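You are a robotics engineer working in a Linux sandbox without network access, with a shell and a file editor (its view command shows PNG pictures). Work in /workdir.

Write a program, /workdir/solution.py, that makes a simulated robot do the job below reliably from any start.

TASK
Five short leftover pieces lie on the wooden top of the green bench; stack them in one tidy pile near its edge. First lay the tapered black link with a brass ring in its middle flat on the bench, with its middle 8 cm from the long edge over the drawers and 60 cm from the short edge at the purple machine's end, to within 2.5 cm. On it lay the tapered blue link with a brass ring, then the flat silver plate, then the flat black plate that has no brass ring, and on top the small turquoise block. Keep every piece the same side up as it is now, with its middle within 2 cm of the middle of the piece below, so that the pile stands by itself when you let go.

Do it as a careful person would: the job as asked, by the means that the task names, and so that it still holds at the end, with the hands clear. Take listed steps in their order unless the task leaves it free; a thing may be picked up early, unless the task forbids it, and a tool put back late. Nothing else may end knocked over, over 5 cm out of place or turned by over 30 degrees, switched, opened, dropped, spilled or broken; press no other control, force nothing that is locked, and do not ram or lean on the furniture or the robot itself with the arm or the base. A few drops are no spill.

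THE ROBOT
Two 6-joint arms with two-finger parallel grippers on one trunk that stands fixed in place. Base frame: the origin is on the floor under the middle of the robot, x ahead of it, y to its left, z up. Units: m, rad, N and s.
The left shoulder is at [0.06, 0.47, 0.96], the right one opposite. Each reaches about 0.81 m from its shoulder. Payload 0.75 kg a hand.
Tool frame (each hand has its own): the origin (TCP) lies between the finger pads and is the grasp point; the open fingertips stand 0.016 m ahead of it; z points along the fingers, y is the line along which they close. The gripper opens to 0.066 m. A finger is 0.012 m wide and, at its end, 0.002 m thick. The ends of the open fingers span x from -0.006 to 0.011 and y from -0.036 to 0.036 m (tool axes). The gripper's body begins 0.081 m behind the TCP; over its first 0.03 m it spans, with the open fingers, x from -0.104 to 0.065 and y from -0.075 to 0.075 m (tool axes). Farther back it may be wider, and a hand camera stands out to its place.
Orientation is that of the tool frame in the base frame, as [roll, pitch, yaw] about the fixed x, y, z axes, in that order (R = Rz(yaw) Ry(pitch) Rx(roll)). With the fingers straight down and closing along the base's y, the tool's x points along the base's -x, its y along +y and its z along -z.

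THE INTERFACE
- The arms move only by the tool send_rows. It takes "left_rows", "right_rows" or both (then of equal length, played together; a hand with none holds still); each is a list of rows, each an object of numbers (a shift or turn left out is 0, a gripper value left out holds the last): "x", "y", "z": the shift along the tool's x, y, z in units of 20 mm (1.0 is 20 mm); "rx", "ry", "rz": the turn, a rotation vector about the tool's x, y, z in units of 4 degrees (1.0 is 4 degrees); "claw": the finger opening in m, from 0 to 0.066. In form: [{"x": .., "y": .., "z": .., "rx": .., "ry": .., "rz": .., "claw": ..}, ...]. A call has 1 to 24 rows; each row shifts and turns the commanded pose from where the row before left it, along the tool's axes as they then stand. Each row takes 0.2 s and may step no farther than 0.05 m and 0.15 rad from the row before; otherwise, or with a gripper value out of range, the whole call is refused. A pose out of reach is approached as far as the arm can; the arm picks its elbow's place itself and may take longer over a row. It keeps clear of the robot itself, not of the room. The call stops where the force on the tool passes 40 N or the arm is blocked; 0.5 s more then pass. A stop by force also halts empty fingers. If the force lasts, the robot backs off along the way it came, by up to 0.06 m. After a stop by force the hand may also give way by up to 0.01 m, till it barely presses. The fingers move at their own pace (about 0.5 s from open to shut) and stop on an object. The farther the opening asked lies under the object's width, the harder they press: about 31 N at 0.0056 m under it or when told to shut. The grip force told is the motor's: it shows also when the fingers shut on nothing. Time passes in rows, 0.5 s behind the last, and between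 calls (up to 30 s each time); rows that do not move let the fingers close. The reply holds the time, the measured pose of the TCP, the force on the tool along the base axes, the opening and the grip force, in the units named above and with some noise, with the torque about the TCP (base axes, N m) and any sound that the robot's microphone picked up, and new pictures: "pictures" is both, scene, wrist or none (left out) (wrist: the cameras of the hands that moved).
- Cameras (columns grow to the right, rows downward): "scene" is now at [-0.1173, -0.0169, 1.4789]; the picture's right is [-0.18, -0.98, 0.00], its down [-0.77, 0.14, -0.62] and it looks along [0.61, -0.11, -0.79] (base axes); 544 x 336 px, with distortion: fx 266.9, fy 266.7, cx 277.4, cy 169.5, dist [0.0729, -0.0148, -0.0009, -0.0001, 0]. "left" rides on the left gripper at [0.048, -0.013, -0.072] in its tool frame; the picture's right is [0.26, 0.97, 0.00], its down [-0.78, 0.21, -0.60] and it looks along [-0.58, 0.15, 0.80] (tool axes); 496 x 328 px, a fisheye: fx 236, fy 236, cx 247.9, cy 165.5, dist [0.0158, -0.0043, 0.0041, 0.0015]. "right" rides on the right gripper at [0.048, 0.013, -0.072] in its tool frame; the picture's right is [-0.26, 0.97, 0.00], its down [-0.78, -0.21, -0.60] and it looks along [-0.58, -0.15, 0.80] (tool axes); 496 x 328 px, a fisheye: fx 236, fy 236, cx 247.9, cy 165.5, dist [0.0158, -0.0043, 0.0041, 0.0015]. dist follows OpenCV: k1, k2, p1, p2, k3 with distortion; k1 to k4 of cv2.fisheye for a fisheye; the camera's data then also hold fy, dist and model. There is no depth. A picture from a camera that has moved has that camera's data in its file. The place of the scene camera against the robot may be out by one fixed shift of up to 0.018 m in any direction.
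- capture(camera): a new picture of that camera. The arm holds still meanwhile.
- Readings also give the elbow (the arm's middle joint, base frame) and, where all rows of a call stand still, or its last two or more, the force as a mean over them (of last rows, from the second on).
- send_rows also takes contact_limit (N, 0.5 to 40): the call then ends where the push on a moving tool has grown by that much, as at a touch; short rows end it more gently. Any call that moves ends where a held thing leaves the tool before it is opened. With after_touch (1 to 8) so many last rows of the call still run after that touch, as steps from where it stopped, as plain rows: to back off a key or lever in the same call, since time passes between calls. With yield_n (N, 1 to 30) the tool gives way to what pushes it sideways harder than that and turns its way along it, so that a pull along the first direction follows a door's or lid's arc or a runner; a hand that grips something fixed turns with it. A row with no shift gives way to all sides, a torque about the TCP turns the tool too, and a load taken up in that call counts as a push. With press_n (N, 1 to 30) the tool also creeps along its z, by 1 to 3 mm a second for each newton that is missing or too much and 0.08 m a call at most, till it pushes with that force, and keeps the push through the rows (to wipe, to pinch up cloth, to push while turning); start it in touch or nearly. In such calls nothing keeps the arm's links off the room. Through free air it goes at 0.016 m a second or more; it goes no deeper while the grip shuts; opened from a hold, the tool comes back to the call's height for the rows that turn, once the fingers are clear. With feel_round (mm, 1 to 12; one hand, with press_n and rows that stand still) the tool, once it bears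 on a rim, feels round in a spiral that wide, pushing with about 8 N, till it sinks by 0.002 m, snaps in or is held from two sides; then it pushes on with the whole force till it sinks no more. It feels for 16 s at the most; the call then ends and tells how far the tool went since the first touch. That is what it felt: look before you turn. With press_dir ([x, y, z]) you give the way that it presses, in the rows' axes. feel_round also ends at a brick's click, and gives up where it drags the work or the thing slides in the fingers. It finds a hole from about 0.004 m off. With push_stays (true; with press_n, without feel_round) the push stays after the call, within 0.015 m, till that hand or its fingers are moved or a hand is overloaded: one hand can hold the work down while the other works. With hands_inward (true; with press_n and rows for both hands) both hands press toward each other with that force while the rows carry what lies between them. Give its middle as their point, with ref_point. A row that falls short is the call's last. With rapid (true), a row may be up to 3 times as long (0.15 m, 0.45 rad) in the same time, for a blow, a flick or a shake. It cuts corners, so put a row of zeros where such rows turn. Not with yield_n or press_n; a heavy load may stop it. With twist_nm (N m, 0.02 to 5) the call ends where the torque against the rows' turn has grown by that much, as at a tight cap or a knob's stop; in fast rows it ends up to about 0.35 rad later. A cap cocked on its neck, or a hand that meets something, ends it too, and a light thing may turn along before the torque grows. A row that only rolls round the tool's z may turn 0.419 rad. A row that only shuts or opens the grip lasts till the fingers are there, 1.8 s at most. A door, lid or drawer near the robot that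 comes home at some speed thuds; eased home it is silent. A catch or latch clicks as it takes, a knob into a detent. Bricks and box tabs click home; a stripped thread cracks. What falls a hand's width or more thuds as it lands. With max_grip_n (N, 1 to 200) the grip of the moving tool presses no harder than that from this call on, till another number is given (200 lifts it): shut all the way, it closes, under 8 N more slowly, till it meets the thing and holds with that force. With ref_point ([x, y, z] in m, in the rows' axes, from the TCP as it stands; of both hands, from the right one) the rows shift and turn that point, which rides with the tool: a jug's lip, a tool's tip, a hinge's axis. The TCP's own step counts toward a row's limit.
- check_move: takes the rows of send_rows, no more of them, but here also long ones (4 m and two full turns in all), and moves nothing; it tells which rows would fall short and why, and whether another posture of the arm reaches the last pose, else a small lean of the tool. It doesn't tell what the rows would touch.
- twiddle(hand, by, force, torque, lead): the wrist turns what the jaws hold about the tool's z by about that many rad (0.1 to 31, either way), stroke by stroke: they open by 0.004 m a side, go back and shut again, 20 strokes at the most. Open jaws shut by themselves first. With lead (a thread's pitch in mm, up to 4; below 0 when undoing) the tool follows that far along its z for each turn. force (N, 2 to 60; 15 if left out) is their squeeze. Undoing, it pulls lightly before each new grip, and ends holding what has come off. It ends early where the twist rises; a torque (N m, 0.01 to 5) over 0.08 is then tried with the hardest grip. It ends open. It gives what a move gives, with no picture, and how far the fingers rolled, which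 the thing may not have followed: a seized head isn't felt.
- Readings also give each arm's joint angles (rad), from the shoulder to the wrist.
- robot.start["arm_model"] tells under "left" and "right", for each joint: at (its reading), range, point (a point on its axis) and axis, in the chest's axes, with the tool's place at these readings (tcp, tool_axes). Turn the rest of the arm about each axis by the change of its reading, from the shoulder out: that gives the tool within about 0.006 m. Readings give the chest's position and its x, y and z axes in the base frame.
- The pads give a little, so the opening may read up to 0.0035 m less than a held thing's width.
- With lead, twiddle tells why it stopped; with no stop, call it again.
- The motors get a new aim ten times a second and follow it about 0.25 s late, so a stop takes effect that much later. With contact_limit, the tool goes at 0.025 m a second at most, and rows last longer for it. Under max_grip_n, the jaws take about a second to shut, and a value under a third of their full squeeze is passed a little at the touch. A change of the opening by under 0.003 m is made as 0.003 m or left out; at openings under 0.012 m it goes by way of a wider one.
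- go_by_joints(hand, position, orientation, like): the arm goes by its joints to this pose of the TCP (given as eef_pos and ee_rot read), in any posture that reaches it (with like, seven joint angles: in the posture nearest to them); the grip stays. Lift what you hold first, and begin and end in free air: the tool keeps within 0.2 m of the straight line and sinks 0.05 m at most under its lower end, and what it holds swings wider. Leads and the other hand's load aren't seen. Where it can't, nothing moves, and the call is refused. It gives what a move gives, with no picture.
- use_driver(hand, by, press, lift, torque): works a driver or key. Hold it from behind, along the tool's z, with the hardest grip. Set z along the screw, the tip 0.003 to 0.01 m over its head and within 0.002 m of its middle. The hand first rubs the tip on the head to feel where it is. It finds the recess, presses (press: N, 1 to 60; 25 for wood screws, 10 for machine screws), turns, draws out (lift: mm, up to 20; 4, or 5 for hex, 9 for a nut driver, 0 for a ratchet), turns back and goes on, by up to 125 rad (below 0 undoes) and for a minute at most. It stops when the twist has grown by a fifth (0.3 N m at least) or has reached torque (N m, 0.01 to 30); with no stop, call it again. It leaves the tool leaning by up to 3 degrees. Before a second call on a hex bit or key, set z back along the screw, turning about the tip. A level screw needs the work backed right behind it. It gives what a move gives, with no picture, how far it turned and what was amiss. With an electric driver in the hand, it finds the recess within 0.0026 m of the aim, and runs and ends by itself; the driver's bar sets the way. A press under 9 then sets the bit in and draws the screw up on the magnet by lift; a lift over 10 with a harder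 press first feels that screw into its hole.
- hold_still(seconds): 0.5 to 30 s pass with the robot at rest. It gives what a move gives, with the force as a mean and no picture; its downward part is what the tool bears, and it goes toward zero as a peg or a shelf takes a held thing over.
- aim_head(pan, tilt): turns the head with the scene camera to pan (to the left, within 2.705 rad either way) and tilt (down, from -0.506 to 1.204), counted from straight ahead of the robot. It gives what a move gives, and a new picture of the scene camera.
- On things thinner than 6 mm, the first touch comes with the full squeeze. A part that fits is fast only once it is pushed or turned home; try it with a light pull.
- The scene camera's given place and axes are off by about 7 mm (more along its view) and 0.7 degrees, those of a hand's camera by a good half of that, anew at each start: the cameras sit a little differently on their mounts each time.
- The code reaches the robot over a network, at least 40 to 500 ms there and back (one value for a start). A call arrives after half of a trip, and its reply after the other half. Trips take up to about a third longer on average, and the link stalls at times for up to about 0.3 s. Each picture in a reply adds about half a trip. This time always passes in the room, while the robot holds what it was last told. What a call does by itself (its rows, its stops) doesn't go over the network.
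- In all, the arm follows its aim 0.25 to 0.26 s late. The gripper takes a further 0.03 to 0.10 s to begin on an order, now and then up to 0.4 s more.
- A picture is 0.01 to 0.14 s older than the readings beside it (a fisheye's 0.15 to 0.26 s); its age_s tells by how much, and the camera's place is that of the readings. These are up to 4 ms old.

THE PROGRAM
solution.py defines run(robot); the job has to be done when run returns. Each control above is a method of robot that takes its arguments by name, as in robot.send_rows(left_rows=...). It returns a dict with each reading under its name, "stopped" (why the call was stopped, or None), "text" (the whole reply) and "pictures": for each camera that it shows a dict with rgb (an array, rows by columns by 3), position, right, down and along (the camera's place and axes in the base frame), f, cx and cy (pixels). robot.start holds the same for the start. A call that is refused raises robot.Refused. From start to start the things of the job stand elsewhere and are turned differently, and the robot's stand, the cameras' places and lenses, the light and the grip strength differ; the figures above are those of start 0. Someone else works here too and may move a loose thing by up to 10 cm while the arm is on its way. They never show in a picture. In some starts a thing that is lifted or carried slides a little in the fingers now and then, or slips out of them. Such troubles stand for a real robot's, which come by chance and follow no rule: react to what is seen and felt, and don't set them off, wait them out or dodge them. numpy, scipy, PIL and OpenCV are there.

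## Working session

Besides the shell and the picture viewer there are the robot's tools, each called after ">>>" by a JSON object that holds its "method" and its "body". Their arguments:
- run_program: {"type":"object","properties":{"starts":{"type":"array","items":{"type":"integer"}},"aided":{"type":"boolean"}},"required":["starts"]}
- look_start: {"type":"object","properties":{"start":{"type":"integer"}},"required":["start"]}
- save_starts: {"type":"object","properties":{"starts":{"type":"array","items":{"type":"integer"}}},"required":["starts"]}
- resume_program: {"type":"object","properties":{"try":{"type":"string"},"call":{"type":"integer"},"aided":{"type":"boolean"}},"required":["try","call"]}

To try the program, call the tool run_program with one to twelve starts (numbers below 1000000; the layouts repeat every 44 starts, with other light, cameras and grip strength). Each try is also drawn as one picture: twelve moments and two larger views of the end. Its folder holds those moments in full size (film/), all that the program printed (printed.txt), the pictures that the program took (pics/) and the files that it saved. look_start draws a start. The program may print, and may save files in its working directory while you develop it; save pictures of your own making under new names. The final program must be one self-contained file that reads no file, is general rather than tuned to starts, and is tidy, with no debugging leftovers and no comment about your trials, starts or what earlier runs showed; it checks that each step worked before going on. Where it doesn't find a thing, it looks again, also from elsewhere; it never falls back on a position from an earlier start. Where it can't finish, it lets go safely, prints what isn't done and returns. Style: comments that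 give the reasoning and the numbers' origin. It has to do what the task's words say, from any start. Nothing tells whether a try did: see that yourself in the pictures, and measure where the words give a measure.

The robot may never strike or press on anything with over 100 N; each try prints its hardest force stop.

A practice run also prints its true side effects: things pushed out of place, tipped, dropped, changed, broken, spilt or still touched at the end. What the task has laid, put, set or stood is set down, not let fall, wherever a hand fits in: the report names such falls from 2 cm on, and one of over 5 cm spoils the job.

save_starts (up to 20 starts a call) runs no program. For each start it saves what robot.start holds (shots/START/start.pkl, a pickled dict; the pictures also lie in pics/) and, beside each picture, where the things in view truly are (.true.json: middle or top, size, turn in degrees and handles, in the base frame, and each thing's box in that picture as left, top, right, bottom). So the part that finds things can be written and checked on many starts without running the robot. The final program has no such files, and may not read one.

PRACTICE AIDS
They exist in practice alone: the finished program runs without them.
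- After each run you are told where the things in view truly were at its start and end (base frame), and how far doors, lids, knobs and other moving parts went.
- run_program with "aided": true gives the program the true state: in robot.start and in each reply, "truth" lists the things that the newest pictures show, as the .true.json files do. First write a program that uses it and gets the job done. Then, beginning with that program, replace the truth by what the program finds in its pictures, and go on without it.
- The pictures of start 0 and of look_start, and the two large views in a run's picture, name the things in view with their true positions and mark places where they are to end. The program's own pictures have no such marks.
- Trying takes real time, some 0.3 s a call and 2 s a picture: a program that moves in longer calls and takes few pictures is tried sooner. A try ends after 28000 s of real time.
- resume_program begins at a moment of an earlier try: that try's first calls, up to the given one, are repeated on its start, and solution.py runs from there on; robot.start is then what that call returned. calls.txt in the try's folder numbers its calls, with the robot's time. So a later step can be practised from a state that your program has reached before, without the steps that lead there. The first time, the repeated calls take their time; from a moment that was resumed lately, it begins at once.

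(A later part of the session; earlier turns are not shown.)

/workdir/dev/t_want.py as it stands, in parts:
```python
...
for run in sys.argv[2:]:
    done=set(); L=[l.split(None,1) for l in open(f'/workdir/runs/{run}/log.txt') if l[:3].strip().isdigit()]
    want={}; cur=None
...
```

View /workdir/pics/a.png

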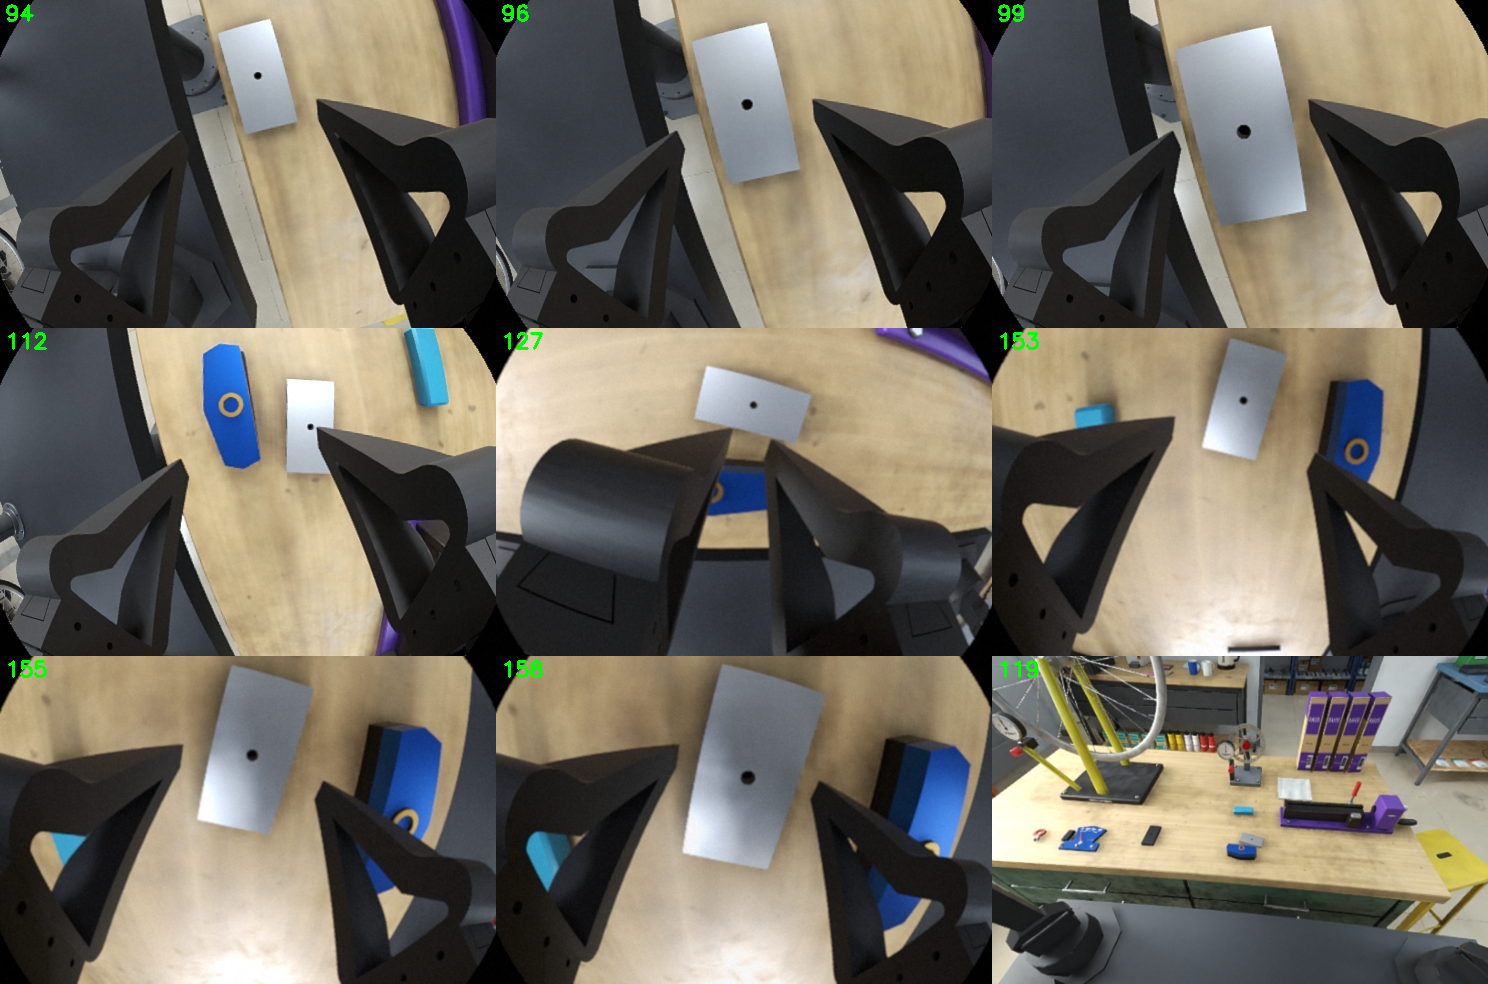

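```bash
cd /workdir && for f in runs/0*/log.txt; do awk -v f=$f '/PICK/{p=$3" "$4} /held thing left/ && /STOPPED/{print f, p, "|", substr(prev2,1,40), "|", substr(prev,1,50), "|", substr($0,1,32); w=1} w&&/FALLEN/{sub(/sc.*tilt/,"tilt"); print "      ", substr($0,1,120); w=0} {prev2=prev; prev=$0}' $f; done | sed 's/runs\///; s/\/log.txt//' | tail -60; ls -d runs/0*/ | wc -l
```

```text
012_start8 blue link |  66   settle n1 first [-0 -1 -1] miss [- |  67   grip 0 -> 34.8 hand [187.5 634.0 20.9] |  68 STOPPED stopped in row 6 (le
012_start8 black plate | 192 look l hand[54 865 47] moved[0.2 0.0 | 193   settle n1 first [-0 0 -0] miss [-0.3 0.1 -0. | 194 STOPPED stopped in row 16 (l
013_start48 black plate | 219 look l hand[250 742 54] moved[-0.0 0 | 220   settle n1 first [-0 -2 1] miss [-0.2 -1.7 1. | 221 STOPPED stopped in row 6 (le
013_start49 black plate | 198   load su [100] state [-0.1 -0.0 -0. | 198 look l hand[177 795 47] moved[-0.1 -0.1 -0.1][ | 199 STOPPED stopped in row 3 (le
014_start44 blue link |  95   settle n2 first [-1 -1 -1] miss [- |  96   grip 0 -> 34.9 hand [180.2 839.8 19.2] |  97 STOPPED stopped in row 6 (le
       100 FALLEN blue link sure tilt [0.0 0.0] blul[175 838 0] 87 err[-0.6 5.8 -0.0] -0.0
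014_start44 silver plate | 183   settle n1 first [-0 -0 -0] miss [- | 184   grip 0 -> 39.7 hand [75.3 399.3 18.3] | 185 STOPPED stopped in row 6 (ri
       188 FALLEN silver plate sure tilt [0.0 0.0] silp[75 405 0] 90 err[-2.5 1.1 -0.0] -0.2
014_start44 silver plate | 236 look r hand[37 358 50] moved[0.1 0.0 | 237   settle n1 first [1 -1 2] miss [1.2 -1.2 1.8] | 238 STOPPED stopped in row 13 (r
       241 FALLEN silver plate sure tilt [0.3 -7.2] silp[157 603 -1] 82 err[-2.3 2.5 -1.5] -0.5
014_start44 black plate | 329   settle n1 first [0 -1 -1] miss [0. | 330   grip 0 -> 39.7 hand [154.2 1006.1 18.0] | 331 STOPPED stopped in row 5 (le
       334 FALLEN black plate sure tilt [0.0 0.0] blap[147 1006 0] -0 err[-0.7 5.9 -0.0] -0.1
014_start44 black plate | 354   settle n1 first [0 1 -1] miss [0.4 | 355   grip 0 -> 39.7 hand [142.8 1007.4 17.8] | 357 STOPPED stopped in row 1 (le
       360 FALLEN black plate sure tilt [0.0 0.0] blap[147 1005 0] -3 err[-0.2 5.1 -0.0] 0.4
015_start55 black link | 106 look r hand[48 446 49] moved[0.2 0.1 | 107   settle n1 first [-0 0 -0] miss [-0.5 0.2 -0. | 108 STOPPED stopped in row 6 (ri
       111 FALLEN black link sure tilt [0.0 0.0] blal[60 499 0] 96 err[-1.5 1.5 -0.0] 0.2
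015_start56 silver plate | 226   settle n2 first [-2 -1 -2] miss [- | 227   grip 0 -> 39.7 hand [37.5 511.6 18.4] | 228 STOPPED stopped in row 6 (ri
       231 FALLEN silver plate sure tilt [0.0 0.0] silp[37 520 0] 92 err[-1.2 0.1 -0.0] 0.5 TILT180
016_start101 black link |  33 look r hand[201 579 48] moved[-0.0 - |  34   settle n1 first [-0 0 -1] miss [-0.1 0.4 -0. |  35 STOPPED stopped in row 7 (ri
        38 FALLEN black link sure tilt [0.0 0.0] blal[138 587 0] 92 err[-1.3 -2.5 -0.0] 0.5
016_start88 black link |  31   settle n5 first [0 2 0] miss [-0.1 |  32   grip 0 -> 34.8 hand [171.1 562.2 18.6] |  33 STOPPED stopped in row 6 (ri
        36 FALLEN black link sure tilt [0.0 0.0] blal[172 570 0] 90 err[-1.2 -1.3 -0.0] 0.1
016_start88 black plate | 203 look l hand[151 995 49] moved[0.0 0. | 204   settle n1 first [-1 0 -2] miss [-0.5 0.0 -1. | 205 STOPPED stopped in row 18 (l
       208 FALLEN black plate sure tilt [0.0 0.0] blap[143 663 0] 102 err[-2.0 -0.9 -0.0] -0.0
017_start147 blue link |  81 look l hand[32 765 47] moved[-0.1 0. |  82   settle n1 first [0 0 -1] miss [0.0 0.2 -1.2] |  83 STOPPED stopped in row 5 (le
        87 FALLEN blue link sure tilt [0.0 0.0] blul[72 735 0] 82 err[-1.8 0.3 -0.0] -0.9
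018_start176 blue link |  85   settle n2 first [-2 -1 -1] miss [- |  86   grip 0 -> 35.0 hand [252.1 865.7 19.2] |  87 STOPPED stopped in row 5 (le
        91 FALLEN blue link sure tilt [0.0 0.0] blul[253 860 0] 90 err[-1.8 1.3 -0.0] -0.8
018_start179 silver plate | 106 look r hand[132 537 78] moved[-1.0 0 | 107   settle n1 first [-0 1 2] miss [-0.3 1.3 1.5] | 108 STOPPED stopped in row 9 (ri
       112 FALLEN silver plate sure tilt [0.0 0.0] silp[137 569 0] 77
018_start187 silver plate | 112   load su [100] state [-1.0 0.0 -0.1 | 112 look r hand[117 472 47] moved[-0.1 0.1 0.1][0. | 113 STOPPED stopped in row 5 (ri
       117 FALLEN silver plate sure tilt [0.0 0.0] silp[121 468 0] 86 err[-2.4 -0.6 -0.0] 0.0
018_start190 silver plate | 139 look r hand[133 540 79] moved[-4.0 4 | 140   settle n1 first [0 -0 -1] miss [0.3 -0.5 -1. | 141 STOPPED stopped in row 4 (ri
       145 FALLEN silver plate sure tilt [0.0 0.0] silp[132 554 0] 84 err[-1.1 -3.0 -0.0] -1.6
018_start190 black plate | 272 look l hand[190 854 48] moved[-0.1 0 | 273   settle n1 first [0 1 0] miss [0.5 0.8 0.3] l | 274 STOPPED stopped in row 10 (l
       278 FALLEN black plate sure tilt [0.0 0.0] blap[162 736 0] 151 err[0.9 -3.6 -0.0] 0.7
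018_start190 black plate | 295   settle n1 first [0 -1 1] miss [0.3 | 296   grip 0 -> 39.5 hand [161.0 737.6 20.0] | 297 STOPPED stopped in row 5 (le
       301 FALLEN black plate sure tilt [0.0 0.0] blap[162 733 0] 139 err[-0.9 -0.9 -0.0] -0.4
87
```

```bash
cd /workdir && cat dev/drops.py; grep -n -B14 -A12 "SETBACK" runs/018_start183/log.txt | cut -c1-220
```

```text
_put = Job.put
def _put_with_drop(job, planner, grasp):
    piece, arm, w = planner.piece, grasp.arm, job.world
    done = _T.setdefault('dropped', set())
    if piece not in done and planner.goal:
        done.add(piece)
        rng = np.random.default_rng(int(abs(arm.joints.sum()) * 1e6))
        job.look(arm)
        g, start = job.held(grasp)
        for _ in range(3000):
            other = w.uncovered()[rng.integers(len(w.uncovered()))]
            if other.under and rng.random() < 0.7: continue
            place = flat(other.top.p + rot_z(rng.uniform(0, 7)) @ (rng.uniform(.015, .08), 0, 0), start.yaw + rng.uniform(-.8, .8))
            level = Pose(place.p - 5 * MM * UP, place.R)
            d = other.solid.distance(other.pose.inverse()(level.p))
            if d < -4 * MM or place.p[0] < .07 or gap([(piece.solid, level)], [(other.solid, other.pose)]) > -3 * MM: continue
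            rel = place.inverse()(other.pose.p)
            if abs(rel[0]) < 35 * MM or abs(rel[1]) > 12 * MM: continue
            if not np.isfinite(strain(arm, place @ g.hold)) or not planner.route(g, start.shifted(-CARRY * UP), place): continue
            job.carry(planner, grasp, place)
            job.bring(grasp, place, CARRY, 4 * MM)
            _log('INJECTED drop of', piece.name, 'on', other.name, _f(place.p), 'outside by %.0f' % (d * 1e3))
            arm.grip(WIDE_OPEN); arm.opening = 0.0
            raise Setback('injected slip')
    return _put(job, planner, grasp)
Job.put = _put_with_drop
_survey = World.survey
def _blind_survey(w, views=()):
    _survey(w, views)
    if 'blind' not in _T:
        _T['blind'] = 1
        for p in w.pieces[2:4]: p.body, p.sure = None, False
        _log('INJECTED blindness')
World.survey = _blind_survey
_wrap(Job, 'survey', lambda r, job, *a: _T.get('swept') or (_T.update(swept=1), _log('FALLEN-swept', _pieces(job.world), [p.name for p in job.world.missing()])))
98-143   load su [98] state [-6.2 -0.1 2.9] [0.3 4.3 0.6] open 39.4  LOAD[136.2 634.2 66.3] tilt[-0.2 0.2] err[-0.8 -12.8 4.3] -0.1 TILT8
99-143 look l hand[140 651 86] moved[4.2 2.1 4.4][-0.2 -2.0 0.1] strain[3] sc[70/83 90/69] su[47 65 50]  LOAD[141.0 636.3 70.8] tilt[-0.0 2.2] err[3.9 -10.7 8.8] 0.0 TILT8 :: silp[83 604 32] 89^ err[0.8 -0.9 -0.1] -0.9 |
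100-144   settle n1 first [1 0 -2] miss [0.8 0.3 -2.1] lag [-2 -3 -4 3]
101-145   settle n1 first [1 2 -4] miss [0.6 1.6 -4.3] lag [-3 -3 -4 -2]
102-146   load su [93] state [-6.2 -0.2 3.0] [0.4 4.3 0.7] open 39.4  LOAD[83.3 606.0 67.6] tilt[-0.7 0.1] err[3.3 -9.1 7.6] 0.3 TILT6
103-147   settle n1 first [-0 1 -1] miss [-0.2 0.7 -0.9] lag [-3 -3 -4 -1]
104-150   touch miss [0.5 -5.1 9.0] F [2.7, -3.8, 7.0]
105-151   load su [100] state [-5.8 -0.2 2.9] [0.6 7.0 0.3] open 39.4  LOAD[83.6 598.6 51.3] tilt[-0.2 -0.4] err[3.6 -9.4 8.3] 0.7 TILT5
106-154   settle n2 first [-1 -0 1] miss [0.4 0.5 0.3] lag [-4 -1 -1 -4]
107-157   touch miss [2.0 -3.0 9.4] F [0.9, -0.8, 6.7]
108-158   load su [89] state [-5.5 -0.2 2.7] [0.6 9.3 0.1] open 39.4  LOAD[85.2 600.8 51.8] tilt[-0.1 -0.3] err[3.2 -9.2 8.8] 0.2 TILT5
109-161   settle n2 first [-1 -0 -1] miss [-0.7 0.0 -1.0] lag [-3 -3 -1 -6]
110-164   touch miss [1.3 -3.0 9.9] F [-9.0, 14.0, 2.5]
111-165   load su [100] state [-5.2 -0.2 2.6] [0.7 11.2 -0.2] open 39.4  LOAD[84.3 600.8 52.1] tilt[-0.1 -0.8] err[3.4 -10.2 9.1] -0.1 TILT5
112:166 SETBACK in put the black plate doesn't come to rest at its place
113-166 PUT skew 0
114-167   load su [96] state [-5.3 -0.2 2.5] [0.8 11.0 -0.1] open 39.4  LOAD[84.7 600.2 73.5] tilt[0.2 -0.7] err[3.8 -9.8 8.5] 0.5 TILT5
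115-167 look l hand[93 618 86] moved[8.3 1.4 -1.7][0.1 -0.2 0.5] strain[19] sc[50/50 94/99] su[79 40]  LOAD[93.3 601.7 71.8] tilt[0.0 -0.5] err[12.3 -8.3 6.8] 1.0 TILT5 :: turb[205 617 -0] 89 err[-3.5 -1.8 -0.0] -1.1
116-168   settle n1 first [1 0 1] miss [1.2 0.3 0.6] lag [-5 -1 -1 -2]
117-169   carried to [80 750 0] -90
118-170   load su [81] state [-5.2 -0.0 2.6] [0.5 11.2 -0.3] open 39.4  LOAD[80.6 749.9 62.4] tilt[-0.0 0.6] err[11.6 -11.1 13.4] 1.4 TILT6
119-170 look l hand[82 767 72] moved[1.7 1.0 -4.9][0.6 -0.9 -1.0] strain[5] sc[81/96] su[83 68]  LOAD[82.3 751.0 57.3] tilt[-0.6 1.5] err[13.2 -10.1 8.3] 0.4 TILT6 :: turb[207 618 -0] 88 err[-2.2 -1.0 -0.0] -1.6
120-172   settle n2 first [-1 -1 1] miss [-0.4 -0.6 0.3] lag [-3 -1 -0 1]
121-175   touch miss [1.8 -4.2 13.0] F [2.1, -0.8, 6.1]
122-176   load su [100] state [-5.2 -0.3 2.4] [0.8 11.1 -0.1] open 39.4  LOAD[82.0 745.4 13.7] tilt[2.3 -0.1] err[13.0 -11.4 10.7] -0.0 TILT5
123-178   settle n1 first [-0 0 1] miss [-0.2 0.3 0.6] lag [-3 2 2 -1]
124-181   touch miss [3.0 -4.1 12.8] F [-2.4, 5.5, 6.3]
125-182   load su [100] state [-5.2 -0.3 2.4] [0.9 11.1 -0.1] open 39.4  LOAD[83.4 745.3 13.4] tilt[2.1 0.1] err[13.4 -11.5 10.4] 0.3 TILT5
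126-184   settle n1 first [-0 -0 1] miss [-0.4 -0.3 0.9] lag [-4 2 4 -2]
127-187   touch miss [1.9 -3.8 13.1] F [1.0, -2.1, 7.3]
128-188   load su [100] state [-5.2 -0.3 2.4] [0.9 11.1 -0.1] open 39.4  LOAD[82.2 745.7 13.7] tilt[2.2 -0.4] err[13.2 -11.1 10.7] 0.2 TILT4
129:189 SETBACK in put the black plate doesn't come to rest at its place
130-196   touch miss [0.6 -0.0 -21.0] F [-1.4, 0.9, 6.9]
131-197   grip 60 -> 59.9 hand [88.9 764.7 28.0]
132-199 FALLEN black plate  sc 47/100 43/100 40/100 45/100 66/81 72/84 76/87 78/70 tilt [0.0 0.0] blap[84 747 0] -88 err[14.0 -11.3 -0.0] -0.2
133-205 head strain [0] sc [87/100 89/100 75/100] su [77 90 100 83] []
134-205 FOUND black plate [69.4 757.6 -0.0] [68.7 757.9 -0.0]
135-205 SURVEY blal[81 600 -0] 89 err[-1.8 -1.2 -0.0] -0.6 | blul[83 603 16] 90^ err[-1.5 0.6 -0.1] -0.1 | silp[84 596 32] 90^ err[-1.5 -1.1 -0.1] 0.6 | blap[69 758 -0] 92 err[-1.3 -0.1 -0.0] 0.4 | turb[207 618 -0] 89 er
136-205 PICK black plate right lean 12 skew 0 aside 0 q [1.01 0.79 0.99 0.11 1.25 2.52]
137-206   grip 60 -> 59.6 hand [-26.9 46.0 232.5]
138-211 look r hand[70 738 101] moved[0.1 0.2 0.7][0.1 0.0 -0.2] strain[1] sc[89/100 94/100] su[100 100 28]  :: silp[84 596 32] 89^ err[-2.1 -0.8 -0.1] 0.5 | blap[69 757 -0] 92 err[-1.2 -0.6 -0.0] -0.3
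139-212   settle n1 first [-2 0 -0] miss [-1.7 0.3 -0.4] lag [1 4 -2 -1]
140-213 look r hand[67 750 43] moved[-0.3 0.1 0.2][0.1 -0.0 0.0] strain[0] sc[58/53 95/100] su[100 100 80]  :: silp[84 596 32] 90^ err[-2.0 -0.9 -0.1] 0.7 | blap[69 758 -0] 92 err[-1.4 -0.5 -0.0] -0.2
141-214   settle n1 first [-1 -0 -1] miss [-0.6 -0.3 -0.9] lag [1 4 -2 -4]
```

```bash
cd /workdir && grep -H "INJECTED drop\|FALLEN" runs/01[45]_*/log.txt | sed 's/runs\///; s/\/log.txt//; s/sc .*tilt/tilt/' | cut -c1-150; python -c "import mujoco" ; python -c "import pybullet"; nproc
```

```text
014_start44: 34 INJECTED drop of black link on silver plate [83.6 342.7 10.0] outside by 22
014_start44: 38 FALLEN black link sure tilt [5.4 1.9] blal[77 341 8] 62 err[-1.7 4.9 1.8] 0.1 TILT8
014_start44:100 FALLEN blue link sure tilt [0.0 0.0] blul[175 838 0] 87 err[-0.6 5.8 -0.0] -0.0
014_start44:126 INJECTED drop of blue link on black plate [96.0 1004.4 10.0] outside by 12
014_start44:130 FALLEN blue link  tilt [0.0 0.0] blul[95 1005 0] 64 err[59.8 -8.9 -0.0] -8.1 TILT180
014_start44:188 FALLEN silver plate sure tilt [0.0 0.0] silp[75 405 0] 90 err[-2.5 1.1 -0.0] -0.2
014_start44:199 FALLEN silver plate  tilt [-0.0 -0.0] silp[75 405 0] 90 err[-2.0 1.0 0.0] -0.3
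014_start44:213 FALLEN silver plate sure tilt [0.0 0.0] silp[39 367 0] 92 err[-3.8 2.8 -0.0] 0.2
014_start44:241 FALLEN silver plate sure tilt [0.3 -7.2] silp[157 603 -1] 82 err[-2.3 2.5 -1.5] -0.5
014_start44:334 FALLEN black plate sure tilt [0.0 0.0] blap[147 1006 0] -0 err[-0.7 5.9 -0.0] -0.1
014_start44:360 FALLEN black plate sure tilt [0.0 0.0] blap[147 1005 0] -3 err[-0.2 5.1 -0.0] 0.4
014_start44:448 INJECTED drop of turquoise block on black plate [101.1 559.2 52.1] outside by 8
014_start44:452 FALLEN turquoise block sure tilt [2.3 -10.8] turb[94 480 21] 71 err[-4.8 13.9 15.3] 1.1 TILT90
014_start44:464 FALLEN turquoise block sure tilt [1.2 55.0] turb[90 474 -1] 70 err[1.5 4.6 -13.3] -0.2 TILT90
014_start45: 35 INJECTED drop of black link on silver plate [149.6 307.0 10.0] outside by 12
014_start45: 39 FALLEN black link  tilt [0.0 0.0] blal[150 306 0] 101 err[16.0 -0.2 -0.0] 2.9 TILT180
014_start45:119 INJECTED drop of blue link on black plate [257.7 952.7 10.0] outside by 45
014_start45:123 FALLEN blue link sure tilt [-6.8 -0.3] blul[254 950 6] 92 err[-2.1 2.0 1.1] 1.1 TILT6
014_start45:210 INJECTED drop of silver plate on blue link [104.2 599.2 32.0] outside by 1
014_start45:214 FALLEN silver plate sure tilt [0.0 0.0] silp[126 597 0] 90
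014_start45:319 INJECTED drop of black plate on silver plate [112.7 640.4 42.0] outside by 6
014_start45:323 FALLEN black plate  tilt [0.0 0.0] blap[113 641 0] 37 err[-21.3 -20.4 -22.0] -8.3 TILT35
014_start45:341 FALLEN black plate sure tilt [-32.7 -1.1] blap[134 660 13] 44 err[1.7 1.5 -9.6] -1.2 TILT35
014_start45:366 FALLEN black plate sure tilt [-33.2 0.5] blap[131 658 21] 45 err[-0.5 -0.5 -1.8] -0.3 TILT35
014_start45:474 INJECTED drop of turquoise block on black plate [120.4 599.0 51.8] outside by 12
014_start45:478 FALLEN turquoise block  tilt [0.0 0.0] turb[119 600 0] 81
014_start45:489 FALLEN turquoise block  tilt [0.0 -0.0] turb[81 612 -0] 89
014_start45:503 FALLEN turquoise block  tilt [0.0 -0.0] turb[81 612 -0] 90
014_start45:515 FALLEN turquoise block  tilt [0.0 -0.0] turb[80 612 -0] 89
014_start45:528 FALLEN turquoise block  tilt [0.0 -0.0] turb[80 612 -0] 89
014_start45:541 FALLEN turquoise block  tilt [0.0 -0.0] turb[80 612 -0] 89
014_start45:554 FALLEN turquoise block  tilt [0.0 -0.0] turb[80 612 -0] 89
014_start47: 39 INJECTED drop of black link on black plate [157.0 880.9 10.0] outside by 23
014_start47: 43 FALLEN black link sure tilt [0.7 6.3] blal[166 872 0] 42 err[0.8 -1.2 0.4] -0.0
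014_start47: 55 FALLEN black link sure tilt [0.0 0.0] blal[166 872 0] 42 err[0.3 -1.0 -0.0] -0.2
014_start47:139 INJECTED drop of blue link on black link [101.3 595.9 16.0] outside by 3
014_start47:143 FALLEN blue link  tilt [0.0 0.0] blul[101 595 0] 72 err[19.8 -4.3 -0.0] -17.0
014_start47:291 INJECTED drop of black plate on silver plate [114.6 630.3 42.3] outside by 10
014_start47:295 FALLEN black plate sure tilt [0.0 0.0] blap[149 595 0] 17 err[4.0 -2.3 -0.0] 0.0
014_start47:359 INJECTED drop of turquoise block on black plate [98.5 603.1 52.5] outside by -0
014_start47:363 FALLEN turquoise block sure tilt [7.7 -3.8] turb[147 619 -6] 105 err[0.4 -4.2 -6.2] 2.5
014_start60: 39 INJECTED drop of black link on silver plate [97.4 477.2 10.0] outside by -4
014_start60: 43 FALLEN black link sure tilt [0.9 1.5] blal[93 475 10] 70 err[-2.0 -1.3 0.1] -0.0
014_start60:113 INJECTED drop of blue link on black link [98.1 615.1 16.0] outside by -0
014_start60:117 FALLEN blue link  tilt [0.0 0.0] blul[98 615 16] 101^ err[16.8 13.2 16.0] 10.4
014_start60:131 FALLEN blue link  tilt [0.0 0.0] blul[132 614 16] 100^ err[-7.2 0.1 6.0] -179.2 TILT90
014_start60:145 FALLEN blue link  tilt [0.0 0.0] blul[132 614 16] 100^ err[-7.0 0.0 6.0] -179.1 TILT90
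014_start60:159 FALLEN blue link  tilt [0.0 0.0] blul[132 614 16] 100^ err[-6.9 -0.1 6.0] -179.3 TILT90
014_start60:172 FALLEN blue link  tilt [0.0 0.0] blul[132 614 16] 100^ err[-6.8 -0.1 6.0] -179.3 TILT90
014_start60:185 FALLEN blue link  tilt [0.0 0.0] blul[132 614 16] 100^ err[-6.7 -0.2 6.0] -179.3 TILT90
014_start60:199 FALLEN blue link  tilt [0.0 0.0] blul[132 614 16] 100^ err[-6.5 -0.2 6.0] -179.3 TILT90
014_start60:213 FALLEN blue link  tilt [0.0 0.0] blul[132 614 16] 100^ err[-6.5 -0.2 6.0] -179.3 TILT90
014_start60:228 FALLEN blue link  tilt [0.0 0.0] blul[133 614 16] 100^ err[-6.4 -0.2 6.0] -179.3 TILT90
014_start60:242 FALLEN blue link  tilt [0.0 0.0] blul[133 614 16] 100^ err[-6.4 -0.3 5.9] -179.3 TILT90
014_start60:255 FALLEN blue link  tilt [0.0 0.0] blul[133 614 16] 100^ err[-6.4 -0.3 5.9] -179.3 TILT90
014_start60:269 FALLEN blue link  tilt [0.0 0.0] blul[133 614 16] 100^ err[-6.3 -0.3 5.9] -179.4 TILT90
014_start60:283 FALLEN blue link  tilt [0.0 0.0] blul[133 614 16] 100^ err[-6.2 -0.3 5.9] -179.3 TILT90
014_start60:298 FALLEN blue link  tilt [0.0 0.0] blul[133 614 16] 100^ err[-6.2 -0.3 5.9] -179.4 TILT90
014_start60:311 FALLEN blue link  tilt [0.0 0.0] blul[133 614 16] 100^ err[-6.2 -0.4 5.9] -179.4 TILT90
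014_start60:324 FALLEN blue link  tilt [0.0 0.0] blul[133 614 16] 100^ err[-6.1 -0.4 5.9] -179.4 TILT90
014_start60:338 FALLEN blue link  tilt [0.0 0.0] blul[133 614 16] 99^ err[-6.1 -0.4 5.9] -179.5 TILT90
014_start60:352 FALLEN blue link  tilt [0.0 0.0] blul[133 614 16] 99^ err[-6.0 -0.4 5.9] -179.6 TILT90
014_start60:367 FALLEN blue link  tilt [0.0 0.0] blul[133 614 16] 99^ err[-6.0 -0.4 5.9] -179.6 TILT90
014_start60:380 FALLEN blue link  tilt [0.0 0.0] blul[133 614 16] 99^ err[-6.1 -0.4 5.9] -179.6 TILT90
014_start60:394 FALLEN blue link  tilt [0.0 0.0] blul[133 614 16] 99^ err[-6.0 -0.4 5.9] -179.6 TILT90
014_start60:407 FALLEN blue link  tilt [0.0 0.0] blul[133 614 16] 99^ err[-6.1 -0.4 5.9] -179.7 TILT90
014_start60:421 FALLEN blue link  tilt [0.0 0.0] blul[133 614 16] 99^ err[-6.0 -0.4 5.8] -179.6 TILT90
015_start55: 45 FALLEN-swept blal[48 509 0] 90 err[-1.6 0.2 0.0] -0.2 | blul[84 794 -0] 90 err[-1.1 0.8 -0.0] -0.0 | silp[119 471 0] 90 err[-0.1 -0.5 
015_start55: 63 INJECTED drop of black link on silver plate [74.1 431.3 10.0] outside by 24
015_start55: 67 FALLEN black link sure tilt [0.0 0.0] blal[79 422 0] 91 err[1.3 -0.7 -0.0] 0.1
015_start55:111 FALLEN black link sure tilt [0.0 0.0] blal[60 499 0] 96 err[-1.5 1.5 -0.0] 0.2
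015_start55:195 INJECTED drop of blue link on black link [76.9 649.7 16.0] outside by 3
015_start55:199 FALLEN blue link sure tilt [-8.1 12.8] blul[86 675 11] 122 err[-4.4 0.5 0.6] -0.3 TILT16
015_start55:259 INJECTED drop of silver plate on blue link [115.9 614.7 32.1] outside by 16
015_start55:263 FALLEN silver plate sure tilt [0.0 0.0] silp[138 615 0] 79 err[1.7 2.1 -0.0] 0.4
015_start55:354 INJECTED drop of black plate on silver plate [116.6 557.4 41.9] outside by 11
015_start55:358 FALLEN black plate sure tilt [0.0 0.0] blap[146 568 0] 69 err[2.9 -2.6 -0.0] 0.8
015_start55:464 INJECTED drop of turquoise block on black plate [75.3 633.4 52.2] outside by -2
015_start55:468 FALLEN turquoise block sure tilt [0.0 0.0] turb[132 694 0] 168 err[0.1 3.3 -0.0] 1.5 TILT180
015_start56: 36 FALLEN-swept blal[147 705 -0] 90 err[-1.7 1.6 -0.0] 0.3 | blul[76 777 -0] 90 err[-2.6 1.8 -0.0] -0.0 | silp[130 446 0] 91 err[-0.5 1.7
015_start56: 55 INJECTED drop of black link on turquoise block [117.3 879.3 20.0] outside by 23
015_start56: 59 FALLEN black link sure tilt [-14.3 3.1] blal[132 883 14] 112 err[-3.9 3.7 1.7] -0.0 TILT15
015_start56:140 INJECTED drop of blue link on turquoise block [154.7 879.5 20.0] outside by 25
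015_start56:144 FALLEN blue link sure tilt [-2.6 -17.6] blul[150 907 5] 99 err[-1.7 5.4 -0.8] -0.3 TILT19
015_start56:203 INJECTED drop of silver plate on blue link [93.4 522.0 32.1] outside by 26
015_start56:207 FALLEN silver plate sure tilt [0.0 0.0] silp[36 518 0] 90 err[-3.8 0.0 -0.0] -1.1 TILT180
015_start56:231 FALLEN silver plate sure tilt [0.0 0.0] silp[37 520 0] 92 err[-1.2 0.1 -0.0] 0.5 TILT180
015_start56:292 INJECTED drop of black plate on turquoise block [187.3 841.9 20.0] outside by 27
015_start56:296 FALLEN black plate sure tilt [-8.2 14.2] blap[184 840 10] 64 err[-1.5 4.6 -0.8] 0.8 TILT17
015_start56:409 INJECTED drop of turquoise block on black plate [89.0 555.1 52.2] outside by 5
015_start56:413 FALLEN turquoise block sure tilt [0.0 0.0] turb[120 474 0] 112 err[-3.8 3.4 -0.0] 0.4 TILT180
015_start57: 44 FALLEN-swept blal[200 581 0] 90 err[-1.2 0.8 0.0] -0.1 | blul[135 780 0] 90 err[-1.3 1.4 0.0] -0.0 | silp[112 334 0] 90 err[-1.9 -0.2 
015_start57: 66 INJECTED drop of black link on silver plate [124.6 399.7 10.0] outside by 25
015_start57: 70 FALLEN black link sure tilt [-6.0 1.8] blal[118 410 5] 94 err[-2.7 -0.4 -1.2] -0.2 TILT7
015_start57:125 INJECTED drop of blue link on black plate [233.4 828.8 10.0] outside by 37
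015_start57:129 FALLEN blue link sure tilt [6.5 0.5] blul[230 826 5] 85 err[-2.1 2.8 0.3] 0.5 TILT6
015_start57:195 INJECTED drop of silver plate on blue link [119.3 631.7 32.0] outside by 26
015_start57:199 FALLEN silver plate  tilt [0.0 0.0] silp[119 632 0] 50 err[-16.8 22.5 -15.0] -34.2 TILT90
015_start57:212 FALLEN silver plate sure tilt [14.2 5.6] silp[385 452 66] -1
015_start57:227 FALLEN silver plate  tilt [-0.0 -0.0] silp[400 454 0] -1
015_start57:242 FALLEN silver plate  tilt [-0.0 -0.0] silp[399 454 0] -0
015_start57:258 FALLEN silver plate sure tilt [12.8 4.8] silp[385 454 67] -1
015_start57:275 FALLEN silver plate  tilt [0.0 -0.0] silp[399 454 0] -1
015_start57:290 FALLEN silver plate sure tilt [7.9 -3.0] silp[383 435 50] -4
015_start57:307 FALLEN silver plate sure tilt [12.4 5.3] silp[386 453 66] -1
015_start57:324 FALLEN silver plate  tilt [-0.0 -0.0] silp[399 454 0] -2
015_start57:339 FALLEN silver plate  tilt [-0.0 -0.0] silp[399 454 0] -1
015_start57:353 FALLEN silver plate  tilt [-0.0 -0.0] silp[399 453 0] -1
015_start57:368 FALLEN silver plate  tilt [-0.0 -0.0] silp[399 453 0] -1
015_start57:382 FALLEN silver plate sure tilt [7.6 -2.7] silp[383 435 49] -3
015_start57:397 FALLEN silver plate sure tilt [12.5 4.9] silp[385 453 66] -1
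015_start57:414 FALLEN silver plate  tilt [0.0 -0.0] silp[399 453 0] -2
015_start57:429 FALLEN silver plate  tilt [-0.0 -0.0] silp[399 453 0] -2
015_start57:445 FALLEN silver plate sure tilt [13.5 5.1] silp[385 453 68] -1
015_start62: 34 FALLEN-swept blal[184 494 -0] 93 err[-0.7 -0.3 -0.0] 3.0 | blul[192 735 -0] 90 err[-1.2 -0.2 -0.0] -0.4 | silp[60 473 0] 90 err[-2.8 -
015_start62: 53 INJECTED drop of black link on silver plate [102.0 535.3 10.0] outside by 22
015_start62: 57 FALLEN black link sure tilt [0.0 0.0] blal[112 539 0] 69 err[1.3 -1.9 -0.0] 0.3
015_start62:117 INJECTED drop of blue link on black plate [75.2 826.5 10.0] outside by 46
015_start62:121 FALLEN blue link sure tilt [0.0 0.0] blul[72 819 0] 84 err[-3.4 -2.1 -0.0] -0.3
015_start62:136 FALLEN blue link sure tilt [0.0 0.0] blul[71 750 0] 86 err[-2.5 -2.6 -0.0] -0.4
015_start62:202 INJECTED drop of silver plate on turquoise block [269.8 578.1 20.0] outside by 35
015_start62:206 FALLEN silver plate sure tilt [0.0 0.0] silp[270 575 0] 91 err[0.6 -0.1 -0.0] -0.1
015_start62:313 INJECTED drop of turquoise block on black plate [83.5 657.4 51.1] outside by 17
015_start62:317 FALLEN turquoise block sure tilt [0.0 0.0] turb[66 731 0] 41 err[-1.2 -4.1 -0.0] -0.3 TILT180
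2Traceback (most recent call last):
  File "<string>", line 1, in <module>
    import pybullet
ModuleNotFoundError: No module named 'pybullet'
```

```bash
cd /workdir && awk '/PICK silver/{p=1} p{print} /PICK black plate/{exit}' runs/018_start104/log.txt | cut -c1-260
```

```text
 94 PICK silver plate right lean 22 skew 0 aside 0 q [0.68 0.60 1.33 0.36 0.99 2.08]
 95   grip 60 -> 60.0 hand [-71.5 -110.6 221.0]
100 look r hand[111 459 105] moved[-3.1 14.7 5.9][1.6 3.4 -2.7] strain[5] sc[85/28 83/29 91/100] su[72 100 32]  :: blul[81 591 16] 91^ err[-1.3 -5.0 -0.0] 0.1 | silp[112 488 0] 91 err[-2.7 3.3 0.0] 0.7
101   settle n1 first [-1 0 -1] miss [-0.9 0.0 -0.9] lag [4 -1 1 -2]
102 look r hand[112 474 42] moved[0.6 0.3 -0.6][-0.1 0.4 -0.3] strain[1] sc[67/13 63/14 87/100] su[100 50]  :: silp[112 488 0] 91 err[-3.4 3.0 0.0] 0.7
103   settle n1 first [-1 0 -0] miss [-0.9 0.1 -0.3] lag [4 -1 1 -2]
105 look r hand[111 484 17] moved[-0.1 -0.1 -0.2][0.1 0.1 -0.1] strain[0] sc[66/13 62/14 89/100] su[100 45]  :: silp[111 488 0] 91 err[-3.7 2.9 0.0] 0.7
111   settle n6 first [-2 1 -1] miss [0.6 0.1 3.1] lag [9 -4 0 -7]
111 SETBACK in pick the fingers didn't get round the silver plate
112   grip 60 -> 60.0 hand [111.9 482.9 23.3]
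119 head strain [0] sc [89/100 84/100 87/100 88/100 70/100] su [84 100 98 100 80] []
119 SURVEY blal[81 594 0] 90 err[-1.4 -4.7 0.0] 0.5 | blul[81 592 16] 91^ err[-1.4 -4.0 -0.1] 0.2 | silp[113 487 0] 91 err[-2.3 1.9 0.0] 0.5 | blap[129 902 0] 0 err[-1.7 0.1 0.0] 0.2 | turb[283 797 -0] 91 err[-0.9 -0.7 -0.0] 0.6  clutter 1
119 PICK silver plate right lean -12 skew 0 aside 0 q [0.73 0.64 1.25 0.12 1.10 -0.97]
120   grip 60 -> 60.0 hand [-60.4 -94.1 236.6]
124 look r hand[116 462 93] moved[0.9 -5.8 -1.5][0.4 -0.1 -0.9] strain[2] sc[75/95 76/95 56/100 65/100] su[57 97 95 24]  :: blul[80 588 16] 90^ err[-1.6 -7.7 -0.1] -0.7 | silp[113 490 0] 90 err[-2.1 4.6 0.0] 0.0 | turb[281 799 0] 89 err[-3.0 1.0 0.0] -1.1
125   settle n1 first [-0 -1 -0] miss [-0.4 -1.4 -0.0] lag [0 -8 1 -7]
126 look r hand[112 481 43] moved[-0.1 0.3 -0.7][0.1 -0.0 0.0] strain[1] sc[43/93 42/96 58/100] su[88 18]  :: silp[112 489 0] 90 err[-2.9 4.4 0.0] 0.0
127   settle n1 first [0 -0 1] miss [0.2 -0.4 0.9] lag [0 -8 -1 -3]
129 look r hand[112 487 19] moved[-0.2 -0.1 0.3][-0.3 0.1 0.3] strain[2] sc[35/94 34/96 62/100] su[88 16]  :: silp[112 489 0] 90 err[-3.3 4.3 0.0] 0.3
131   settle n2 first [-1 1 -0] miss [-0.0 -0.2 0.6] lag [-0 -8 -3 1]
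132   grip 0 -> 39.6 hand [112.2 486.0 20.2]
133 PUT skew 0
134   load su [98] state [0.4 0.1 -0.2] [0.9 0.2 -0.1] open 39.6  LOAD[113.9 489.0 32.8] tilt[-0.0 -1.2] err[-3.2 5.0 -0.2] 0.5
134 look r hand[114 486 53] moved[0.1 0.0 0.0][0.0 -0.0 0.0] strain[0] sc[30/19 26/8] su[13]  LOAD[114.0 489.0 32.8] tilt[0.0 -1.2] err[-3.1 5.0 -0.2] 0.5 :: 
135   settle n1 first [0 0 3] miss [0.2 0.2 2.6] lag [1 0 -3 1]
136   carried to [136 563 32] 91
137   load su [98] state [0.3 0.1 -0.3] [0.9 -0.0 -0.2] open 39.6  LOAD[135.5 564.3 59.2] tilt[-0.0 -0.1] err[-2.5 6.3 -0.8] 0.5 TILT1
137 look r hand[134 560 77] moved[-2.0 -1.7 -1.7][-0.2 0.2 0.3] strain[2] sc[85/57 83/59 20/100 32/15] su[67 19]  LOAD[133.5 562.5 57.5] tilt[-0.2 0.1] err[-4.5 4.5 -2.5] 0.8 TILT1 :: blul[81 590 16] 91^ err[-1.4 -6.1 -0.1] -0.2
138   settle n1 first [1 -1 -1] miss [1.1 -0.6 -0.5] lag [1 -1 -7 1]
139   settle n1 first [-0 -0 -1] miss [-0.2 -0.4 -0.9] lag [4 -1 -7 -6]
140   load su [98] state [0.3 0.1 -0.3] [0.9 -0.0 -0.2] open 39.6  LOAD[80.3 589.4 61.1] tilt[0.1 0.0] err[-5.7 4.4 -2.9] 0.8 TILT1
142   settle n2 first [0 -1 4] miss [-0.9 0.6 0.8] lag [4 -1 -6 3]
145   touch miss [0.4 1.3 -2.9] F [1.3, -0.7, 6.4]
146   load su [100] state [0.5 0.1 -0.4] [0.8 0.9 -0.0] open 39.6  LOAD[81.0 591.3 29.1] tilt[-0.5 -0.1] err[-5.0 3.3 -2.9] 0.3
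147   grip 60 -> 59.5 hand [80.7 588.6 48.6]
149 look r hand[83 577 100] moved[0.8 -0.4 1.0][0.1 -0.1 -0.6] strain[2] sc[51/100 16/100] su[100 22]  :: silp[82 591 32] 90^ err[-3.8 2.8 -0.2] -0.1
155 head strain [0] sc [83/100 88/100 69/100] su [79 98 100 80] []
155 SURVEY blal[81 591 0] 90 err[-1.9 -8.1 0.0] 0.5 | blul[81 589 16] 91^ err[-1.9 -7.4 -0.1] -0.2 | silp[83 590 32] 90^ err[-3.3 1.5 -0.1] -0.1 | blap[129 902 0] 0 err[-1.6 0.3 0.0] 0.3 | turb[282 799 0] 89 err[-2.2 0.8 0.0] -0.9  clutter 1
155 PICK black plate left lean 22 skew 0 aside 0 q [-0.35 0.69 1.21 -0.12 1.61 -0.34]
```

```bash
cd /workdir && export PYTHONPATH=$PYTHONPATH:dev && awk '/PICK blue/{p=1} p{print} /PICK silver/{exit}' runs/018_start104/log.txt | cut -c1-300 | tail -16; python dev/snap.py 018_start104:137 018_start104:100 018_start104:124 018_start104:88
```

```text
 71 look l hand[60 752 51] moved[0.2 0.0 -0.0][0.0 -0.0 0.0] strain[0] sc[43/24] su[45]  LOAD[60.1 749.9 30.9] tilt[0.8 -0.1] err[-1.9 -1.2 -0.1] -0.1 :: 
 72   settle n1 first [-1 -0 -0] miss [-0.9 -0.4 -0.5] lag [-4 7 1 -6]
 73   carried to [135 658 16] 90
 74   load su [100] state [-0.3 0.0 -0.2] [0.1 -0.5 0.0] open 34.8  LOAD[135.4 659.9 40.9] tilt[0.1 0.1] err[-2.6 -1.1 -0.1] 0.1
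 74 look l hand[136 663 62] moved[0.8 -0.0 0.4][-0.1 -0.2 -0.1] strain[0] sc[78/78 75/81 68/40] su[86 97 50]  LOAD[136.2 659.8 41.4] tilt[-0.0 -0.1] err[-1.8 -1.2 0.4] -0.1 :: blal[80 597 0] 90 err[-1.7 -1.7 0.0] 0.5 | blap[129 903 -0] -0 err[-2.0 0.8 -0.0] -0.0
 75   settle n1 first [0 -1 -2] miss [0.2 -0.6 -2.2] lag [-4 -10 2 -6]
 76   settle n1 first [1 -1 0] miss [1.1 -0.7 0.4] lag [-4 2 -5 -6]
 77   load su [100] state [-0.2 0.0 -0.2] [0.1 -0.5 0.1] open 34.8  LOAD[81.3 596.2 46.8] tilt[0.2 0.1] err[-2.7 -0.8 -0.2] -0.3 TILT1
 80   settle n3 first [-1 -2 2] miss [0.4 0.2 0.5] lag [-8 2 -5 6]
 83   touch miss [-0.2 -1.5 -1.0] F [-1.2, 5.7, 6.3]
 84   load su [100] state [-0.4 0.0 -0.4] [0.0 -1.4 -0.0] open 34.8  LOAD[80.2 595.8 15.2] tilt[0.4 -0.3] err[-1.9 -0.2 -0.8] -0.2
 85   grip 56 -> 55.8 hand [80.6 598.2 35.3]
 87 look l hand[78 608 91] moved[0.1 -0.0 0.7][-0.0 -0.0 0.2] strain[0] sc[89/100 79/100 59/79] su[100 100 80]  :: blul[80 595 16] 91^ err[-1.6 -1.1 -0.1] -0.3 | blap[128 903 -0] 0 err[-2.5 1.1 -0.0] 0.0
 94 head strain [0] sc [89/100 84/100 88/100 89/100 69/100] su [97 100 98 100 80] []
 94 SURVEY blal[80 598 0] 90 err[-1.5 -1.3 0.0] 0.5 | blul[81 595 16] 91^ err[-1.5 -0.6 -0.1] -0.3 | silp[115 484 0] 90 err[-0.5 -0.7 0.0] -0.2 | blap[129 902 -0] 0 err[-2.1 0.4 -0.0] 0.1 | turb[283 797 -0] 91 err[-0.6 -0.7 -0.0] 0.6  clutter 1
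 94 PICK silver plate right lean 22 skew 0 aside 0 q [0.68 0.60 1.33 0.36 0.99 2.08]
018_start104:137 ['blue link'] [-1.4 -1.5 -1.3 -0.2  0.2  0.3]
018_start104:100 ['silver plate', 'blue link'] [ 3.1 11.3  5.3  1.7  3.4 -2.7]
018_start104:124 ['turquoise block', 'blue link', 'silver plate'] [-0.2 -5.9 -1.9  0.4 -0.1 -0.9]Traceback (most recent call last):
  File "/workdir/dev/snap.py", line 40, in <module>
    run,c=a.split(':'); s=[s for s in snaps(run) if s['call']==int(c)][0]; w,v,cam,arm=restore(s); p0=cam.pose
                          ~~~~~~~~~~~~~~~~~~~~~~~~~~~~~~~~~~~~~~~~~~~~^^^
IndexError: list index out of range
```

```bash
cd /workdir && export PYTHONPATH=$PYTHONPATH:dev && python dev/snap.py 018_start104:137 018_start104:100 018_start104:124 018_start104:119
```

```text
018_start104:137 ['blue link'] [-1.4 -1.5 -1.3 -0.2  0.2  0.3]
018_start104:100 ['silver plate', 'blue link'] [ 3.1 11.3  5.3  1.7  3.4 -2.7]
018_start104:124 ['blue link', 'turquoise block', 'silver plate'] [-0.2 -5.9 -1.9  0.4 -0.1 -0.9]
018_start104:119 ['black plate', 'blue link', 'turquoise block', 'silver plate'] [-0.1  0.1 -0.2  0.   0.  -0. ]Traceback (most recent call last):
  File "/workdir/dev/snap.py", line 45, in <module>
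    cv2.imwrite('pics/a.png',np.vstack([np.hstack(ims[i:i+2]) for i in range(0,len(ims),2)])[...,::-1])
                                        ~~~~~~~~~^^^^^^^^^^^^
    return _nx.concatenate(arrs, 1, dtype=dtype, casting=casting)
           ~~~~~~~~~~~~~~~^^^^^^^^^^^^^^^^^^^^^^^^^^^^^^^^^^^^^^^
ValueError: all the input array dimensions except for the concatenation axis must match exactly, but along dimension 0, the array at index 0 has size 525 and the array at index 1 has size 538
```

View /workdir/pics/a.png

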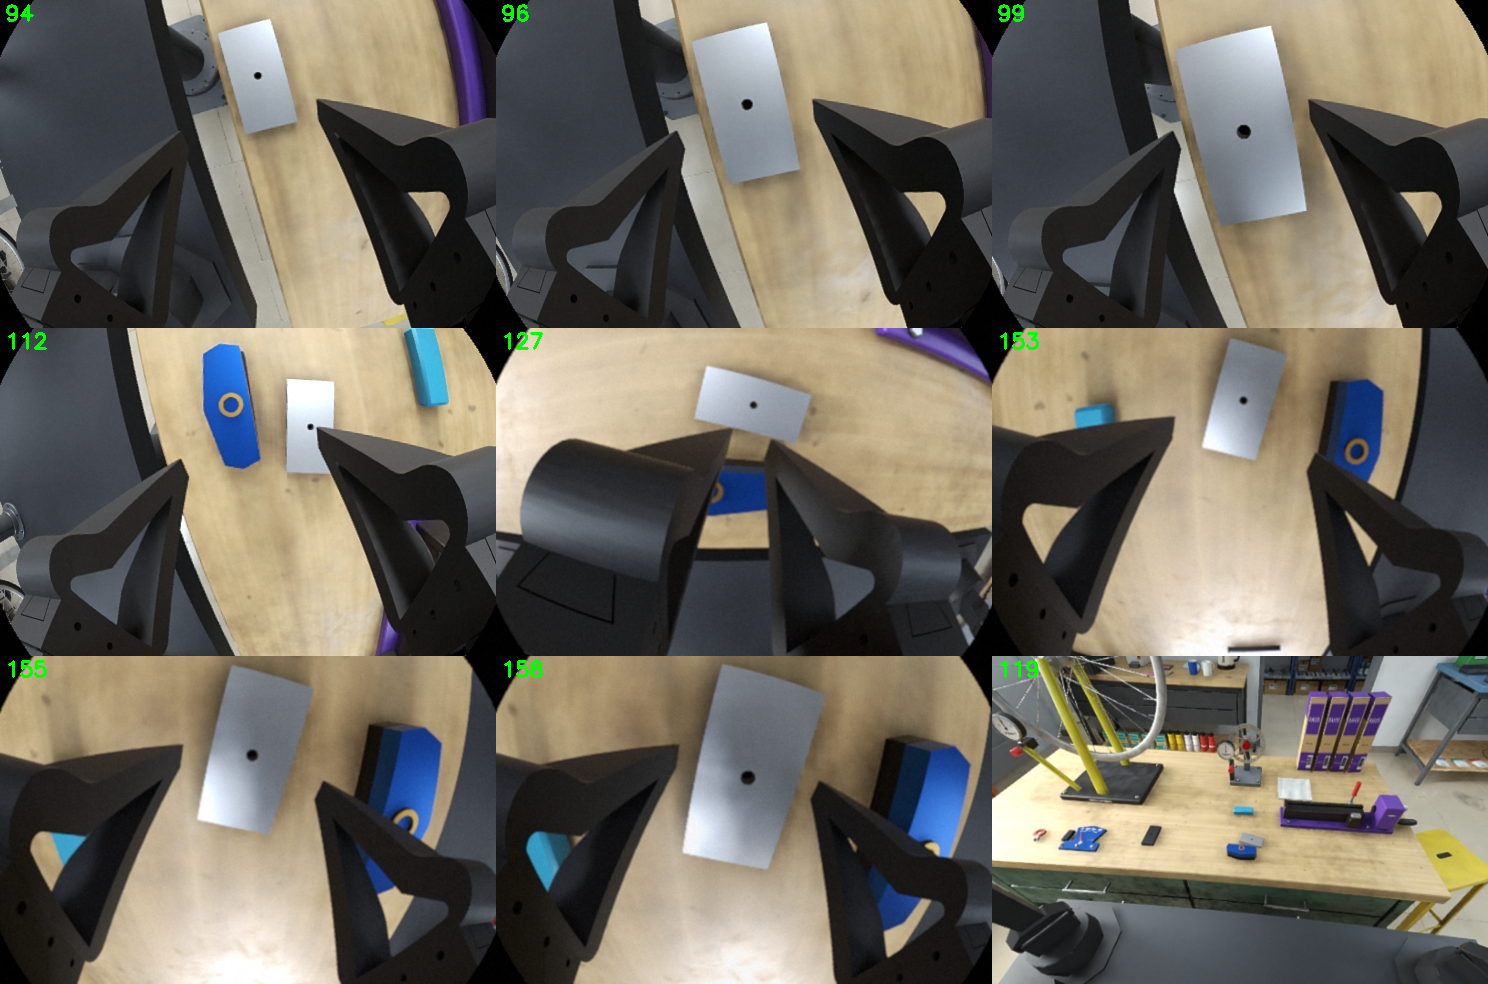

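```bash
cd /workdir && export PYTHONPATH=$PYTHONPATH:dev && python dev/snap.py 018_start104:137 018_start104:100 018_start104:124 018_start104:87
```

```text
018_start104:137 ['blue link'] [-1.4 -1.5 -1.3 -0.2  0.2  0.3]
018_start104:100 ['silver plate', 'blue link'] [ 3.1 11.3  5.3  1.7  3.4 -2.7]
018_start104:124 ['blue link', 'turquoise block', 'silver plate'] [-0.2 -5.9 -1.9  0.4 -0.1 -0.9]
018_start104:87 ['black plate', 'blue link'] [ 0.1  0.1  0.9 -0.  -0.1  0.2]
```

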